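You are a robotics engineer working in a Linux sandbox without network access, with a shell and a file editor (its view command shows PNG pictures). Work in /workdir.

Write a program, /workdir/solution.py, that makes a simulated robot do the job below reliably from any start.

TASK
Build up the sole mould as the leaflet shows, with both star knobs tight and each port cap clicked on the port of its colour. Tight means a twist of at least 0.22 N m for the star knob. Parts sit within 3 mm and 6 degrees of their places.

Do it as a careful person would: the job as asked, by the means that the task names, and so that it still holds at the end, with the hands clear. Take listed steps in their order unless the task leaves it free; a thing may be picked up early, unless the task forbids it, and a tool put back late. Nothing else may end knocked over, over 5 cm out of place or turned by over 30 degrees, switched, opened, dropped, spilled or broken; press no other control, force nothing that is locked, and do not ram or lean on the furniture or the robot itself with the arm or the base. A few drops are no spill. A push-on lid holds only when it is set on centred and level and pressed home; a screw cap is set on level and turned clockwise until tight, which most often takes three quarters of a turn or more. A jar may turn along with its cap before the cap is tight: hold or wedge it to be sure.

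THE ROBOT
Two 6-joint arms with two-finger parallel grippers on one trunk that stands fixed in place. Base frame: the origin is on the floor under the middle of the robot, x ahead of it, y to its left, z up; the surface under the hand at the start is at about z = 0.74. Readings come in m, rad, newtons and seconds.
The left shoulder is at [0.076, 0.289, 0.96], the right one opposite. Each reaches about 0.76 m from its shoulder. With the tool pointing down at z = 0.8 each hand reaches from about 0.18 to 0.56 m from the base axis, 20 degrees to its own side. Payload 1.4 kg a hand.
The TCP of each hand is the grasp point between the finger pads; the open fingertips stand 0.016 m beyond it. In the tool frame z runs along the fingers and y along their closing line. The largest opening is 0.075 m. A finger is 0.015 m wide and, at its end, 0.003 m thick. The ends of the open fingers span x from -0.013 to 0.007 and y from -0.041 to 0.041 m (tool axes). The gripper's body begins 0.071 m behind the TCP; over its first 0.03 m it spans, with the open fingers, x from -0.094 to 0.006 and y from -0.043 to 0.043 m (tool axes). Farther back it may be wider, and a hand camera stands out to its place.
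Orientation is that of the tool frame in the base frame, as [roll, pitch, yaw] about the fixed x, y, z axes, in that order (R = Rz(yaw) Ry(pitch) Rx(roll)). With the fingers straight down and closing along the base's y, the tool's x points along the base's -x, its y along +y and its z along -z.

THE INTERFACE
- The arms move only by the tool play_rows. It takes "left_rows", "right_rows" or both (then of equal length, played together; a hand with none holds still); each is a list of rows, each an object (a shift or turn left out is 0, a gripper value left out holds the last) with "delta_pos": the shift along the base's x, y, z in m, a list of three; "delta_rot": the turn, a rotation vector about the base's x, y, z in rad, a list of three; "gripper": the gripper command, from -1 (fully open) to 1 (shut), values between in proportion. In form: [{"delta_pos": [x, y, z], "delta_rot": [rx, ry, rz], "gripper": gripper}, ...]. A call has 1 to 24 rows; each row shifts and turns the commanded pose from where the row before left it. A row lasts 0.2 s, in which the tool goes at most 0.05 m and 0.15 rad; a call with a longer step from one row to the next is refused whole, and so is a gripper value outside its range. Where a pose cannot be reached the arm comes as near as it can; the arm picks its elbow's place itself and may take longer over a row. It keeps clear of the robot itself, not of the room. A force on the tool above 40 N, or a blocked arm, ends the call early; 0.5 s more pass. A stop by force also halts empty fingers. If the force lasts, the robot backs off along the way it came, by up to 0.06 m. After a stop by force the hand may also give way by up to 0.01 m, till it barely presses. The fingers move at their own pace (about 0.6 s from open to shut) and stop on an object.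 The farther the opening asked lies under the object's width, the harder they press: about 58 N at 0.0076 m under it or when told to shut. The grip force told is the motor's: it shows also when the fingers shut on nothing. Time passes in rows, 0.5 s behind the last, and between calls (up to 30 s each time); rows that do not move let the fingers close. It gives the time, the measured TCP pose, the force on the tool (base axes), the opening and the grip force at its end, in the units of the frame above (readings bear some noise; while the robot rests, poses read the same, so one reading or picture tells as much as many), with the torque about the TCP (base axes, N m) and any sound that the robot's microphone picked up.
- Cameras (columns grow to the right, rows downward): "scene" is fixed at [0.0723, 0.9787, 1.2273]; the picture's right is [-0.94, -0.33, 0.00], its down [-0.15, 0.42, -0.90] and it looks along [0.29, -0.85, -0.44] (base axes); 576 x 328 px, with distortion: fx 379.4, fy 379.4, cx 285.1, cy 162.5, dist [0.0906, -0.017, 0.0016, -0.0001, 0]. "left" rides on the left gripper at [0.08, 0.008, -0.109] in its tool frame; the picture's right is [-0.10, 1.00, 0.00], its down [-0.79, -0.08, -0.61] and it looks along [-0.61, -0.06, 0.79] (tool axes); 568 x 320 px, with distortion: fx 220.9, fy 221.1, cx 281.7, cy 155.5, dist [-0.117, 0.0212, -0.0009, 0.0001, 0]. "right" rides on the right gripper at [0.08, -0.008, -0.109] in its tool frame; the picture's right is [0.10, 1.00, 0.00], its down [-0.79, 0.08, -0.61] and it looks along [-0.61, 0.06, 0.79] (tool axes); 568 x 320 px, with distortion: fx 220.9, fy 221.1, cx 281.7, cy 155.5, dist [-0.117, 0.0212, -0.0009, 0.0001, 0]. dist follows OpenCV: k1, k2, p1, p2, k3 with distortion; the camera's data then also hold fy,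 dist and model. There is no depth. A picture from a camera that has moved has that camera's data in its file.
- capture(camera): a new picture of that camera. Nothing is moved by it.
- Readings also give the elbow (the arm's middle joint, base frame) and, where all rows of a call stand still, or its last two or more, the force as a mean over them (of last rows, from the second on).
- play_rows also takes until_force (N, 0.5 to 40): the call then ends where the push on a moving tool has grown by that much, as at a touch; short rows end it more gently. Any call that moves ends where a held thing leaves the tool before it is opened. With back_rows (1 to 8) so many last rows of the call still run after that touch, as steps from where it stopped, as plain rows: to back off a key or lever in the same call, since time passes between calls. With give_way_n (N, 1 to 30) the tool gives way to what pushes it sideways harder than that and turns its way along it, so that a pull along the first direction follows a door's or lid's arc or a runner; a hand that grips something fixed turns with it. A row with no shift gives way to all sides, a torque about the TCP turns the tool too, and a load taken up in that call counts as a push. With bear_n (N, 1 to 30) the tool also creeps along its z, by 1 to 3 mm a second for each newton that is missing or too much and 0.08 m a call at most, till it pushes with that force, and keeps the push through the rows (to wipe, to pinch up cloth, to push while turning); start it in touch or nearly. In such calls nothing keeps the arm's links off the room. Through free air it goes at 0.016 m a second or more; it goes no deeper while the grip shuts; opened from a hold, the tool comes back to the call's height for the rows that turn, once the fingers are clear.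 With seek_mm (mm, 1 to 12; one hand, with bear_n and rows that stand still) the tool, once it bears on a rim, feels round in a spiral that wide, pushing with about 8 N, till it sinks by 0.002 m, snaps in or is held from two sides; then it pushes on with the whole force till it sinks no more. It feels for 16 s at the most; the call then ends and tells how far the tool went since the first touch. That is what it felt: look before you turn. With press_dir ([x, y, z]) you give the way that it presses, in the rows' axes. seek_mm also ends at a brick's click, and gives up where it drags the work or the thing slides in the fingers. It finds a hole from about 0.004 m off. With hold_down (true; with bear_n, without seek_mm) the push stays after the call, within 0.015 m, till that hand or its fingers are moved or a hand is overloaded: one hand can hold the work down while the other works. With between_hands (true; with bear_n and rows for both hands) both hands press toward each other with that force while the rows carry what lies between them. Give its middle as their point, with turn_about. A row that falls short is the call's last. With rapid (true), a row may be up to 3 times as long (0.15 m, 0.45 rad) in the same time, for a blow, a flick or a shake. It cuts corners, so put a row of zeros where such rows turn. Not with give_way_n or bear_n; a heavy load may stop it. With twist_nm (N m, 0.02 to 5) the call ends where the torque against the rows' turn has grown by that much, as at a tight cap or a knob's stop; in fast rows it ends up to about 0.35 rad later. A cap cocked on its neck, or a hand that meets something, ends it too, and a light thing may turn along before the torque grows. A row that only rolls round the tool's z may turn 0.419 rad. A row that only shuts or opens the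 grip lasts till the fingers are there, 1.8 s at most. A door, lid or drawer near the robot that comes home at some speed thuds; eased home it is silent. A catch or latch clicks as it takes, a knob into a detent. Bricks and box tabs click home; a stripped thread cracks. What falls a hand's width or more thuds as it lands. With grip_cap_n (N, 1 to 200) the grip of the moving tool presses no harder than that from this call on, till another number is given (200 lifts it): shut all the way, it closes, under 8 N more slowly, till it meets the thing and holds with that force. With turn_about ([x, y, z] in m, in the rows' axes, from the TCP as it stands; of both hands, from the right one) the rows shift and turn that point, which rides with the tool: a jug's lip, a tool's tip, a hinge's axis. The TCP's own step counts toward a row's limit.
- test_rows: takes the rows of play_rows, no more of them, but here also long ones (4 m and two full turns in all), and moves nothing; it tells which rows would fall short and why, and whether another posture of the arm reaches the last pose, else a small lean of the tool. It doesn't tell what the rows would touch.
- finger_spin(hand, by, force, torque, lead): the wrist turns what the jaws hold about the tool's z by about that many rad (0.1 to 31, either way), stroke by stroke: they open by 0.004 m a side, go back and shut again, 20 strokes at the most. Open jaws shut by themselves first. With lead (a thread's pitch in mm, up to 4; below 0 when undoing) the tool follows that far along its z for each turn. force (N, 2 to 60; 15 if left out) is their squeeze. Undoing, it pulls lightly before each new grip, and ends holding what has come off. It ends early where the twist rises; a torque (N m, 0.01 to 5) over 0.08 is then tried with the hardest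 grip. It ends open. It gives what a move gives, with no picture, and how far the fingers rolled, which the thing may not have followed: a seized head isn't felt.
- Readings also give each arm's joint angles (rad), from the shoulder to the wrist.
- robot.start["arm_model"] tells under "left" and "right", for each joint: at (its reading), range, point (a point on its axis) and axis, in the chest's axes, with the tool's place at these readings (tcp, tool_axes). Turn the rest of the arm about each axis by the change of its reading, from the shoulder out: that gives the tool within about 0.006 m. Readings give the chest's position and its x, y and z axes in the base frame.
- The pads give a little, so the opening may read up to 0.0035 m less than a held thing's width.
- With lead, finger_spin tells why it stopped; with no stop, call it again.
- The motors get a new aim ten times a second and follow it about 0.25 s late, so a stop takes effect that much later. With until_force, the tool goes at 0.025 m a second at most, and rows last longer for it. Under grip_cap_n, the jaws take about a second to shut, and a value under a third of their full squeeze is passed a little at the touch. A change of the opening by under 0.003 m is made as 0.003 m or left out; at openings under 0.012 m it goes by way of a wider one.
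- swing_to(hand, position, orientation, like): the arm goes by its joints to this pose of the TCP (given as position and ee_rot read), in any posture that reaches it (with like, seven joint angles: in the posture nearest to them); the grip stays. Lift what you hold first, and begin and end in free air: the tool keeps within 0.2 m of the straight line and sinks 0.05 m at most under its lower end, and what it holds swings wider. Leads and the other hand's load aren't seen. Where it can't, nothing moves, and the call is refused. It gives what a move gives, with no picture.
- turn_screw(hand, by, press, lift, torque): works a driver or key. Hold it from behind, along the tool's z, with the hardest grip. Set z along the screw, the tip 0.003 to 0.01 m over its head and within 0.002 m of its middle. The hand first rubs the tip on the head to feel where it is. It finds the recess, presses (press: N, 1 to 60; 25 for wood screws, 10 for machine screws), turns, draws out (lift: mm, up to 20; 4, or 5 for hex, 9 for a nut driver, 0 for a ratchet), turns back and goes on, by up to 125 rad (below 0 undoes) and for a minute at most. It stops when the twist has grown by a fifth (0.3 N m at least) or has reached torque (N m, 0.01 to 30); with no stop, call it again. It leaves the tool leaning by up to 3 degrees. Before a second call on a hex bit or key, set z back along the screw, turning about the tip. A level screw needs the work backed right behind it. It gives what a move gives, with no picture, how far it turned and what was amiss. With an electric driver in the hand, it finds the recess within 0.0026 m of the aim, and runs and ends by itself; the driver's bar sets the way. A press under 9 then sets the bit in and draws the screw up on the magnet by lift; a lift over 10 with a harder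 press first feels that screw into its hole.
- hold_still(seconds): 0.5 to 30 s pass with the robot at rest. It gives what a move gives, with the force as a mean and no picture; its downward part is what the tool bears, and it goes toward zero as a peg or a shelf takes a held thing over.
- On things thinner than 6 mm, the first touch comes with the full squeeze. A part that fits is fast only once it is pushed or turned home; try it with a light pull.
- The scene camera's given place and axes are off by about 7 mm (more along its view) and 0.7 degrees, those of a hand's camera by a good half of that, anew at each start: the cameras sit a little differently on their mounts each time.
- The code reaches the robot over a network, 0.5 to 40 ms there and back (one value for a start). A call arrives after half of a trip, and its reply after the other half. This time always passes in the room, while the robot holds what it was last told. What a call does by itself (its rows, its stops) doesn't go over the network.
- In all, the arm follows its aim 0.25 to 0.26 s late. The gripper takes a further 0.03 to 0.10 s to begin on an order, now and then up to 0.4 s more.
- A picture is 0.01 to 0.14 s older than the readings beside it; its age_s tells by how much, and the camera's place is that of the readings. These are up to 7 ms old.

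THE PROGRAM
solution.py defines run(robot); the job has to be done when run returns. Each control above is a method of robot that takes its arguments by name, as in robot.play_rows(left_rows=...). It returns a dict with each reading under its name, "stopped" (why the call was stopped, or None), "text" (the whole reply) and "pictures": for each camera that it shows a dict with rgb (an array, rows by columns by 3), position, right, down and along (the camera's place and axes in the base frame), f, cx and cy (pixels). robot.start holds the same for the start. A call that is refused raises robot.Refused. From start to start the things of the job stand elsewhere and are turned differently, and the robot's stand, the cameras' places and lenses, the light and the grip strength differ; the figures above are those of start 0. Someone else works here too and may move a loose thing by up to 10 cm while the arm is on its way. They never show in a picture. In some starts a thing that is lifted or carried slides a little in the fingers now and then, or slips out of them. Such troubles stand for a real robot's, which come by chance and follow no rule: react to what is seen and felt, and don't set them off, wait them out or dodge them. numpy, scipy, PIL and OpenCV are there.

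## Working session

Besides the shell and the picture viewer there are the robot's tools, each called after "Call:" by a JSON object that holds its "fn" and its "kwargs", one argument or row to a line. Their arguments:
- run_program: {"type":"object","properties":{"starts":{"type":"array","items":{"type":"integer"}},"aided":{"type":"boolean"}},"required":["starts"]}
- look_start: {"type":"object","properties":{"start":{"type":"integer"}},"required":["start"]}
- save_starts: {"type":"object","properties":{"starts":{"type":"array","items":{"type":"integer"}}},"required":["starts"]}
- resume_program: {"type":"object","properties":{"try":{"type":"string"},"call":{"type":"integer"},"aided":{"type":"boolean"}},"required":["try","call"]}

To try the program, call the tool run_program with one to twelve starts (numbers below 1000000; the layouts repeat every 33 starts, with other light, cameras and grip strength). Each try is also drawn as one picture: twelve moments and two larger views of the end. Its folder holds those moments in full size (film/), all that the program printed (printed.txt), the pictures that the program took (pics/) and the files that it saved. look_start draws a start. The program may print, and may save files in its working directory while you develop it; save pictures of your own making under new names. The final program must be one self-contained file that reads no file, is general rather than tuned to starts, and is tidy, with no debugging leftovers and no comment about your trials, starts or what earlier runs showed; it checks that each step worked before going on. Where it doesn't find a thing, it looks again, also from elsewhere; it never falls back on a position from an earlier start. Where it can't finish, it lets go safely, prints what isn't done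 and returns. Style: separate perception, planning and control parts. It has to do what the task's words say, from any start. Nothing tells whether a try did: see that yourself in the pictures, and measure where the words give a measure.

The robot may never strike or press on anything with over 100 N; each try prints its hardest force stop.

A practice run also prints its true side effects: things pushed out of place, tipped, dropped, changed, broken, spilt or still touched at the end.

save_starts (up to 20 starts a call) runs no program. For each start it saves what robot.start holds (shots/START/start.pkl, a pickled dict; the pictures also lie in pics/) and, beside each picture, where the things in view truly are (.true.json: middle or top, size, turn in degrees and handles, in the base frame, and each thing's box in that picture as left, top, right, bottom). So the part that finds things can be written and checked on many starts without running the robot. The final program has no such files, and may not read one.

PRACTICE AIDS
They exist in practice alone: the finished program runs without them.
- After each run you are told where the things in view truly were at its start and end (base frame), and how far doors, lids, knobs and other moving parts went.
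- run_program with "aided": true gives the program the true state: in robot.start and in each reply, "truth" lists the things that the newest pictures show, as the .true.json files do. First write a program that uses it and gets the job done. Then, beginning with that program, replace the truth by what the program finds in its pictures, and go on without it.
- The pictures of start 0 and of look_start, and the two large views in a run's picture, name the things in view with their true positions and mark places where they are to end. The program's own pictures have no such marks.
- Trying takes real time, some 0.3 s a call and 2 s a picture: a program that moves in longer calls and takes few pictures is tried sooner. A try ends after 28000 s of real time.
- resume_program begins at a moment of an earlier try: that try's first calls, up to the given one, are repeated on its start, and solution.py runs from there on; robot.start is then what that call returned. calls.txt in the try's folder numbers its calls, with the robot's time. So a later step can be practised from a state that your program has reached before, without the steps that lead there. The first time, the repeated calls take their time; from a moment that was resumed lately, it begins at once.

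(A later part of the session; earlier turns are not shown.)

```bash
cd /workdir; cat src/h_job.py; cat devrun.py; cat solution.py; cat kv.py; cat w3.py
```

```text
# ======================================================================================
# The job
# ======================================================================================

# Tool poses (x, y, z, yaw, tilt) from which each hand surveys the table; the last one is its place of rest.
SURVEY = {
    'right': [(.30, -.22, .90, 0, -15), (.38, -.22, .90, 0, -10), (.46, -.22, .90, 0, 0), (.54, -.20, .90, 0, 18),
              (.48, -.05, .90, 0, 18), (.39, -.05, .90, 0, 0), (.31, -.04, .90, 0, -15), (.32, .07, .94, 30, 12),
              (.40, .04, .92, 100, 10), (.33, .0, .95, 110, 0), (.42, -.12, .92, 90, -10), (.40, -.16, .90, -80, -10),
              (.30, -.44, .95, -30, 0)],
    'left': [(.30, .14, .93, 0, -15), (.40, .14, .93, 0, -3), (.50, .14, .92, 0, 15), (.42, .08, .92, 60, -5),
             (.51, .30, .92, 0, 10), (.40, .30, .96, 0, -4), (.30, .32, .93, 0, -15), (.38, .30, .92, 80, -10),
             (.30, .50, .93, 0, -10), (.39, .50, .93, 0, 0), (.48, .50, .92, 0, 15), (.42, .42, .92, -70, -5),
             (.34, .30, .93, -60, -10), (.28, .52, .95, 35, 0)],
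}


def survey_pose(x, y, z, yaw, tilt):
    return tool_pose((x, y, z), yaw * DEG, tilt * DEG)


class Job:
    def __init__(self, robot):
        start = robot.start
        calibration = Calibration({hand: Linkage(hand, start['chest position']) for hand in HANDS},
                                  {hand: inv(read_pose(start, hand)) @ picture_pose(start['pictures'][hand]) for hand in HANDS})
        self.scene = Scene(calibration, [step.kind for step in STEPS])
        self.arms = {hand: Arm(robot, hand, calibration) for hand in HANDS}
        self.working = None

    def note(self, *words):
        print(*words)

    def keep(self, *things):
        pass

    # ---- getting about ---------------------------------------------------------------------

    def survey(self):
        views = []
        self.arms['right'].follow([self.arms['right'].linkage.angles(survey_pose(*SURVEY['right'][-1]))])
        for hand in HANDS:
            arm = self.arms[hand]
            for place in SURVEY[hand]:
                arm.follow([arm.linkage.angles(survey_pose(*place))])
                views.append(arm.look())
        self.scene.calibrate(views)
        self.scene.search(views)

    def travel(self, hand, T, part=None, held=None):
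        """Takes an arm to a pose over everything, after the other arm has gone to rest."""
        if self.working not in (None, hand):
            self.rest()
        self.working, arm = hand, self.arms[hand]
        points = gripper_skin(round(arm.width, 3))
        if part:
            radius = part.kind.radius
            inner = grid_points(-radius, radius, -radius, radius, .012, part.kind.corners[:, 2].min())
            inner = inner[part.kind.shape.solids.distance(inner) < 8 * MM]
            points = np.vstack([points, apply(held, np.vstack([part.kind.corners, inner]))])
        way = Planner(self.scene).way(hand, arm.posture, arm.posture_for(T), points)
        arm.follow(way[1:] if len(way) > 1 else way, .6 if part else 1.)

    def rest(self):
        if self.working:
            self.travel(self.working, survey_pose(*SURVEY[self.working][-1]))
        self.working = None

    def look(self, hand, part=None, held=None):
        view = self.arms[hand].look()
        self.scene.locate([view])
        hiding = part.kind.shape.solids.placed(view.tool @ held, 2 * MM) if part else Solids([])
        view.base = self.scene.follow(view, hiding)
        return view

    def close_views(self, point, count=2, distance=.175):
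        """Pictures of a place from near by and from different sides."""
        options, views, ways = Planner(self.scene).viewpoints(point, distance), [], []
        for _ in range(count if options else 0):
            def cost(option):
                strain, hand, T, way = option
                arm = self.arms[hand]
                alike = sum(3 * max(0, 1 - norm(way - other)) for other in ways)
                return (strain + alike + (np.arccos(way[2]) / DEG - 38) ** 2 / 300 + .5 * (hand != self.working)
                        + .1 * norm(arm.calibration.angles(hand, T) - arm.posture))

            _, hand, T, way = min(options, key=cost)
            if self.arms[hand].width < OPEN - 5 * MM and False:
                self.arms[hand].open()
            self.travel(hand, T)
            views.append(self.look(hand))
            ways.append(way)
        self.scene.locate(views)
        return views

    # ---- finding a part ----------------------------------------------------------------------

    def inspect(self, part):
        """Looks closely where a part was last seen, and takes its pose from there."""
        kind, scene = part.kind, self.scene
        spot = apply(part.pose, kind.middle)
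        views = self.close_views(spot, 2, max(.175, 2 * kind.radius))
        known = scene.confirm(views, part, part.pose, doubt_about(part.pose, kind.middle, (2, 2, .5), (1, 1, 2)))
        anew = scene.examine(views, part, spot, yaw_of(part.pose) if kind.symmetry == 1 else None, Relief(scene.fixtures()))
        find = anew if anew and anew.score > known.score else known
        self.note('  inspect', part.name, f'{known.share:.2f}', anew and f'{anew.share:.2f}', f'paint {find.paint:.2f} lean {lean_of(find.pose) / DEG:.0f}',
                  (apply(find.pose, kind.middle) - spot).round(4) * 1e3)
        self.keep('inspect', part.name, views, find.pose)
        part.pose = find.pose if kind.accepts(find) else None
        return part.pose is not None

    def locate(self, part):
        spot = None if part.pose is None else apply(part.pose, part.kind.middle)
        if part.pose is not None and self.inspect(part):
            return
        if spot is not None:
            self.scene.search(self.close_views(spot, 4, .25), (spot[0] - .14, spot[0] + .14, spot[1] - .14, spot[1] + .14))
            if part.pose is not None and self.inspect(part):
                return
        raise Trouble(f'the {part.name} is not to be seen')

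    # ---- taking and placing --------------------------------------------------------------------

    def take(self, part, hand, T, grasp):
        """Picks a part up. Gives its pose in the tool frame."""
        arm, kind, scene = self.arms[hand], part.kind, self.scene
        self.travel(hand, shift(z=HOVER) @ T @ grasp.tool)
        arm.open(opening_for(grasp.width) if grasp.width > .04 else grasp.width + 30 * MM)
        view = self.look(hand)
        find = scene.confirm([view], part, T, doubt_about(T, kind.middle, (1, 1, .3), (.3, .3, 1)))
        self.note('  before', f'{find.share:.2f}', (difference(find.pose, T) * [1e3, 1e3, 1e3, 57, 57, 57]).round(1))
        self.keep('before', part.name, [view], find.pose)
        if not kind.accepts(find, -.1):
            raise Trouble(f'the {part.name} is no longer there')
        T = find.pose
        arm.open(opening_for(grasp.width))
        arm.line(shift(z=12 * MM) @ T @ grasp.tool)
        arm.line(shift(z=3 * MM) @ T @ grasp.tool, 5 * MM)
        arm.settle(T @ grasp.tool, .7 * MM)
        held = inv(arm.tool) @ T
        self.note('  at grasp', (difference(T @ grasp.tool, arm.tool) * [1e3, 1e3, 1e3, 57, 57, 57]).round(1))
        width = arm.close()
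        self.note('  width', width, grasp.width, arm.reply[hand + '_grip_force'])
        if not -6 * MM < width - grasp.width < 5 * MM:
            arm.open(opening_for(grasp.width))
            raise Trouble(f'the fingers missed the {part.name}')
        part.hand, arm.held_width, arm.load = hand, width, kind.mass
        held = shift(y=-(held @ grasp.contact)[1, 3]) @ held
        arm.line(shift(z=HOVER if part.name != 'pin' else HOVER) @ arm.tool, 8 * MM)
        return self.in_hand(part, held, grasp, (1, .5, .5), (1.5, 2, 3))[0]

    def in_hand(self, part, held, grasp, mm, degrees):
        """Looks at a held part. Gives its pose in the tool frame, and the base's pose if that shows."""
        view = self.look(part.hand, part, held)
        A = adjoint(inv(held) @ shift(*(held @ grasp.contact)[:3, 3]))
        find = self.scene.in_hand(view, part.kind, held, A @ spread(np.array(mm), np.array(degrees)) @ A.T)
        self.note('  in hand', f'{find.share:.2f}', (difference(find.pose @ grasp.contact, held @ grasp.contact) * [1e3, 1e3, 1e3, 57, 57, 57]).round(1),
                  'width', view.width, 'base', None if view.base is None else (difference(view.base, self.scene.base) * [1e3, 1e3, 1e3, 57, 57, 57]).round(1))
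        self.keep('hand', part.name, [view], view.tool @ find.pose)
        return find.pose, view.base

    def let_go(self, part, grasp, held):
        arm = self.arms[part.hand]
        part.pose, part.hand = arm.tool @ held, None
        arm.open(grasp.width + 14 * MM)
        arm.line(shift(z=HOVER) @ arm.tool, 10 * MM)

    def set_down(self, part, T, held, grasp):
        arm = self.arms[part.hand]
        self.travel(part.hand, shift(z=25 * MM) @ T @ inv(held), part, held)
        held, _ = self.in_hand(part, held, grasp, (.5, .3, .5), (.5, 1, 1))
        arm.line(shift(z=5 * MM) @ T @ inv(held))
        arm.settle(shift(z=2 * MM) @ T @ inv(held), .7 * MM)
        arm.line(shift(z=-1 * MM) @ T @ inv(held), 2 * MM)
        self.note('  set down', (difference(T, arm.tool @ held) * [1e3, 1e3, 1e3, 57, 57, 57]).round(1))
        self.let_go(part, grasp, held)
        middle = apply(part.pose, part.kind.middle)
        pitch = min(part.kind.rests, key=lambda p: abs(p - lean_of(T)))
        part.pose = part.kind.resting(*middle[:2], apply(T, part.kind.corners)[:, 2].min(),
                                      np.arctan2(-T[1, 2], -T[0, 2]) if np.sin(pitch) > .1 else yaw_of(T), pitch)

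    def insert(self, part, step, T, held, grasp):
        arm, scene = self.arms[part.hand], self.scene
        seat = shift(z=-step.release) @ inv(scene.base) @ T
        self.travel(part.hand, shift(z=step.entry + 22 * MM) @ scene.base @ seat @ inv(held), part, held)
        base = scene.base
        for gap in (10, 3):
            arm.line(shift(z=step.entry + gap * MM) @ base @ seat @ inv(held), 5 * MM)
            held, seen = self.in_hand(part, held, grasp, (.5, .3, .5), (.5, 1, 1))
            base = scene.base if seen is None else seen
        goal = base @ seat @ inv(held)
        arm.settle(shift(z=step.entry + 1.5 * MM) @ goal, .4 * MM, 4)
        self.note('  over seat', (difference(shift(z=step.entry) @ goal, arm.tool) * [1e3, 1e3, 1e3, 57, 57, 57]).round(1))
        self.push_in(part, step, goal)
        self.keep('seated', part.name, [self.look(part.hand, part, held)], arm.tool @ held)
        self.let_go(part, grasp, held)
        part.seat = seat

    def push_in(self, part, step, goal):
        arm = self.arms[part.hand]
        for z in np.r_[np.arange(step.entry - 3 * MM, step.release, -6 * MM), step.release - 2 * MM, step.release - 6 * MM]:
            stopped = arm.line(shift(z=z) @ goal, 3 * MM, until_force=12)
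            self.note(f'   to {z * 1e3:.0f}', (difference(arm.tool, goal) * [1e3, 1e3, 1e3, 57, 57, 57]).round(1), arm.reply[arm.hand + '_wrist_force'], stopped)
            if stopped:
                break

    def install(self, step):
        part = next(p for p in self.scene.parts if p.name == step.kind and p.seat is None)
        for _ in range(4):
            self.locate(part)
            route = Route(Planner(self.scene, part), part, self.scene.base @ shift(z=step.release) @ step.seat)
            hand, T, grasp = route.pick()
            self.note(part.name, hand, f'cost {route.total:.1f}', 'tilt', round(np.arccos(-(T @ grasp.tool)[2, 2]) / DEG))
            held = self.take(part, hand, T, grasp)
            grasp = grasp._replace(tool=inv(held))
            at_seat, T = route.put(hand, grasp)
            if at_seat:
                return self.insert(part, step, T, held, grasp)
            self.set_down(part, T, held, grasp)
"""Dev harness: logs calls and kept views."""
import sys,pickle,time,traceback,os,glob,re
os.environ['OMP_NUM_THREADS']=os.environ['OPENBLAS_NUM_THREADS']='1'
from sol import *
cv2.setNumThreads(1); Find.__new__.__defaults__=(0,)
np.set_printoptions(precision=1,suppress=True,linewidth=200)
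TN={'heel':'heel insert','waist':'waist insert','toe':'toe insert','vent':'vent plug','pin':'guide pin','outer ring':'outer side ring','inner ring':'inner side ring','plate':'core plate','sprue':'sprue bush','collar':'clamp collar','knob':'star knob','red cap':'red port cap','blue cap':'blue port cap'}
class Spy:
    def __init__(s,r): s.r=r; s.start=r.start; s.Refused=r.Refused; s.f=open('texts.txt','w'); s.n=0; s.truth=None; s.last=None
    def __getattr__(s,name):
        def f(**k):
            out=getattr(s.r,name)(**k); s.n+=1; s.truth=out.get('truth',s.truth)
            if name!='capture':
                s.last=out; h=k.get('hand') or ('left' if 'left_rows' in k else 'right')
                t=out['text']; t=' '.join(l for l in t.split('\n') if not l.startswith(('left_','right_','chest','clock','left joints allow','right joints allow')))
                s.f.write(f"{s.n} {name} {[(a,len(b) if a.endswith('rows') else b) for a,b in k.items()]} {out.get('stopped')} F{out.get(h+'_wrist_force')} M{out.get(h+'_moment')} w{out.get(h+'_grip_width')} | {t[:400]}\n"); s.f.flush()
            return out
        return f
class DevJob(Job):
    def __init__(s,robot,resume=None):
        s.spy=Spy(robot); s.out=open('log.txt','w'); s.k=open('kept.pkl','wb')
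        if resume is None: Job.__init__(s,s.spy); return
        run,n=resume; d=pickle.load(open(glob.glob(f'/workdir/runs/{run}*')[0]+f'/snap{n}.pkl','rb'))
        s.__dict__.update(d); s.spy.n=n; s.arms={h:Arm(s.spy,h,s.scene.calibration) for h in HANDS}
        for p in s.scene.parts: p.kind=KINDS[p.name]
    def note(s,*w): print(f'[{s.spy.n}]',*w,file=s.out,flush=True)
    def keep(s,*t): pickle.dump((s.spy.n,*t),s.k); s.k.flush()
    def snap(s,name=None):
        if name: pickle.dump(s.scene,open(name+'.pkl','wb'))
        else: pickle.dump({k:v for k,v in s.__dict__.items() if k not in('spy','out','k','arms')},open(f'snap{s.spy.n}.pkl','wb')); s.note('snap')
    def truly(s,name):
        s.spy.capture(camera='scene'); tr=s.spy.truth
        if not tr: return
        tr=tr['things'] if isinstance(tr,dict) else tr
        b=[t for t in tr if t['name']=='mould base']
        if not b: return
        B=flat(*b[0]['centre'][:2],.762,b[0]['yaw']*DEG)
        for t in tr:
            x=apply(inv(B),t['centre'])*1e3
            if t['name']==TN[name] and abs(x[0])<140 and abs(x[1])<80: s.note('  TRUE',name,x,'z',(np.array(t['foot_top_z'])-.762)*1e3,'tilt',t['tilt'],'yaw',t['yaw']-b[0]['yaw'],{k:v for k,v in t.items() if k not in('name','centre','yaw','tilt','foot_top_z','box')})
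def guarded(job,f):
    try: f()
    except Exception: job.note(traceback.format_exc()[-700:]); print('EXC')
    job.snap('scene')
import sys; sys.path.insert(0,'/workdir')
from devrun import *
def run(robot):
    job=DevJob(robot,('014_start0',241)); rng=np.random.default_rng(1); out={}
    def f():
      for h,stud in (('left',113),('right',-113)):
        arm=job.arms[h]; K=arm.linkage; X=apply(job.scene.base,(stud*MM,0,.03))
        opts=np.array([tool_pose(X,y*DEG,t*DEG) for y in range(0,360,15) for t in (0,10,20)]); T=opts[Planner(job.scene).costs(h,shift(z=.04)@opts,gripper_skin(.04)).argmin()]
        job.travel(h,shift(z=.05)@T); arm.open(.04); arm.line(T); arm.settle(T); arm.close()
        C=read_pose(arm.reply,h); q0=K.angles(C); log=[]
        for k in range(41):
            J=adjoint(shift(*-C[:3,3]))@K.twists(K.frames(q0)); w=rng.uniform(-1,1,6)*[9,9,9,.3,.3,.1]-[0,0,5,0,0,0]
            U=K.frames(q0+(k<40)*J.T@w/[80,80,80,20,10,10])[-1]; d=difference(U,C); n=1+int(max(norm(d[:3])/.02,norm(d[3:])/.1))
            if arm.play([d/n]*n): job.note('stopped'); break
            C=U; log.append((C,{k:v for k,v in arm.reply.items() if k.startswith(h)}))
        out[h]=log; arm.open(.04); arm.line(shift(z=.05)@arm.tool)
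      pickle.dump((out,robot.start['chest position']),open('k.pkl','wb'))
    guarded(job,f)
from dev import *
import sys
def kept(run):
    f=open(glob.glob(f'/workdir/runs/{run}*')[0]+'/kept.pkl','rb'); out=[]
    while True:
        try: out.append(pickle.load(f))
        except EOFError: return out
def scene(run): return pickle.load(open(glob.glob(f'/workdir/runs/{run}*')[0]+'/scene.pkl','rb'))
if __name__=='__main__':
    K=kept(sys.argv[1])
    if len(sys.argv)==2: print([(k[0],k[1],k[2]) for k in K])
    else:
        ims=[]; full='f' in sys.argv; bare='b' in sys.argv
        for n,tag,name,V,T in K:
            if str(n) in sys.argv[2:]:
                kind=KINDS[name]
                for v in V:
                    items=[] if bare else [(kind.shape,T)]
                    if full: ims.append(overlay(v,items,1))
                    else: ims.append(zoom(v,apply(T,kind.middle),max(.022,kind.radius*1.4),300,items))
                    cv2.putText(ims[-1],f'{n} {tag}',(2,28),0,.45,(255,255,0),1)
        save(grid(ims,2 if full else 4))
from kv import *
K=kept(sys.argv[1]); ims=[]; r=float(sys.argv[2])
for n,tag,name,V,T in K:
    if str(n) in sys.argv[3:]:
        kind=KINDS[name]
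        for v in V:
            for it in ([],[(kind.shape,T)]):
                ims.append(zoom(v,apply(T,kind.middle),r,200,it,gain=1.3)); cv2.putText(ims[-1],f'{n} {tag}',(2,28),0,.45,(255,255,0),1)
save(grid(ims,6))
```

```bash
cd /workdir; cat sub.py; cat dev.py; cat u4.py; grep -n "knob" runs/014_start0/*.txt | head -5; ls runs/014_start0 | head -30
```

```text
def sub(f,a,b):
    f='/workdir/src/'+f+'.py' if '.' not in f else f
    s=open(f).read(); assert s.count(a)==1,(f,a,s.count(a)); open(f,'w').write(s.replace(a,b))
import pickle, json, time, glob
from sol import *
Find.__new__.__defaults__=(0,)
np.set_printoptions(precision=1,suppress=True,linewidth=200)
def rdpose(r,h): return pose(Rotation.from_euler('xyz',r[h+'_ee_rot']).as_matrix(),r[h+'_position'])
def campose(p):
    U,_,V=np.linalg.svd(np.array([p['right'],p['down'],p['along']],float).T); return pose(U@V,p['position'])
def load(run):
    D=pickle.load(open(f'/workdir/runs/{run}/log.pkl','rb')); s=int(run.split('start')[1])
    S=pickle.load(open(f'/workdir/shots/{s}/start.pkl','rb')); K={h:Linkage(h,S['chest position']) for h in HANDS}
    cal=Calibration(K,{h:inv(rdpose(S,h))@campose(S['pictures'][h]) for h in HANDS})
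    V=[View(l['pic'],l['hand'],K[l['hand']].angles(rdpose(l['r'],l['hand'])),l['r'][l['hand']+'_grip_width']) for l in D['log']]
    for v in V: cal.locate(v)
    return cal,V
def truth(s):
    out={}
    for f in glob.glob(f'/workdir/shots/{s%33}/pics/*.true.json'):
        for t in json.load(open(f))['things']: out[(t['name'],tuple(t['centre']))]=t
    return list(out.values())
def grid(ims,cols):
    h=max(i.shape[0] for i in ims); w=max(i.shape[1] for i in ims); M=np.zeros((-(-len(ims)//cols)*h,cols*w,3),np.uint8)
    for k,i in enumerate(ims): M[k//cols*h:k//cols*h+i.shape[0],k%cols*w:k%cols*w+i.shape[1]]=np.clip(i,0,255)
    return M
def save(im,name='a'): cv2.imwrite(f'/workdir/v/{name}.png',np.ascontiguousarray(im[:,:,::-1]))
def overlay(v,items,s=2,crop=None,block=True):
    im=cv2.resize(v.rgb,None,fx=s,fy=s,interpolation=cv2.INTER_CUBIC)
    for shape,T in items:
        e=Edges(v,shape,T,v.blockers if block else Solids([])).pair(1.5); hit=e.hits(T)
        for u,k in zip(e.pixels,hit): cv2.circle(im,(int(((u[0]+.5)*s-.5)*16),int(((u[1]+.5)*s-.5)*16)),14,(0,255,0) if k else (255,0,255),-1,cv2.LINE_AA,4)
    if crop is not None:
        x0,y0,x1,y1=[max(0,int(c*s)) for c in crop]; im=im[y0:y1,x0:x1]
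    return im
def around(v,T,shape,m=12):
    u=v.project(apply(T,np.vstack(shape.corners))); return (*(u.min(0)-m),*(u.max(0)+m))
def zoom(v,X,r,n=190,items=(),block=None,gain=1.):
    e=v.camera[:3,3]; z=unit(X-e); x=unit(np.cross(z,(0,0,1.001))); y=np.cross(z,x); a=(np.arange(n)+.5)/n*2*r-r
    P=X+a[None,:,None]*x+a[:,None,None]*y; im=np.clip(v.sample(v.rgb,v.project(P),cv2.INTER_CUBIC)*gain,0,255).astype(np.uint8)
    for shape,T in items:
        ed=Edges(v,shape,T,v.blockers+(block or Solids([]))).pair(1.5); hit=ed.hits(T); Q=apply(T,ed.points)-e; Q=Q/(Q@z)[:,None]*norm(X-e)
        for u,k in zip((np.c_[Q@x,Q@y]+r)/2/r*n-.5,hit): cv2.circle(im,tuple(np.int32(u*16)),16,(0,255,0) if k else (255,0,255),-1,cv2.LINE_AA,4)
    cv2.putText(im,'%d %d'%(np.degrees(np.arccos(-z[2])),norm(X-e)*1e3),(2,12),0,.4,(255,255,0),1); return im
from u2 import *
def az(T): return f"t{np.arctan2(-T[2,0],-T[2,2])/DEG:.0f} y{np.arctan2(-T[0,1],T[1,1])/DEG:.0f}"
for s in map(int,sys.argv[1:]):
    sc,V=gets(s); print('start',s,sc.base[:2,3]*1e3,round(yaw_of(sc.base)/DEG))
    for st in STEPS:
        c=[p for p in sc.parts if p.name==st.kind and p.seat is None and p.pose is not None]
        if not c: print('  ',st.kind,'missing'); continue
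        p=c[0]; line=''; t=time.time()
        try:
            for leg in range(4):
                r=Route(Planner(sc,p),p,sc.base@shift(z=st.release)@st.seat); h,T,g=r.pick(); seat,P=r.put(h,g)
                line+=f" | {h[0]} {r.total:.1f} d{np.sqrt(g.cost)*16:.0f} {az(T@g.tool)} -> {'SEAT' if seat else (P[:2,3]*1e3).round()} {az(P@g.tool)}"
                if seat: break
                pit=min((0,90,180),key=lambda a:abs(a*DEG-lean_of(P))); m=apply(P,p.kind.middle)
                p.pose=p.kind.resting(m[0],m[1],apply(P,p.kind.corners)[:,2].min(),np.arctan2(-P[1,2],-P[0,2]) if pit==90 else yaw_of(P),pit*DEG)
        except Trouble as e: line+=' TROUBLE '+str(e)
        p.seat=st.seat; print('  ',st.kind,f'{time.time()-t:.1f}s',line)
calls.txt
film
film.png
kept.pkl
log.txt
pics
printed.txt
scene.pkl
snap110.pkl
snap140.pkl
snap210.pkl
snap241.pkl
snap277.pkl
snap312.pkl
snap345.pkl
snap405.pkl
snap441.pkl
snap480.pkl
snap516.pkl
snap55.pkl
solution.py
texts.txt
```

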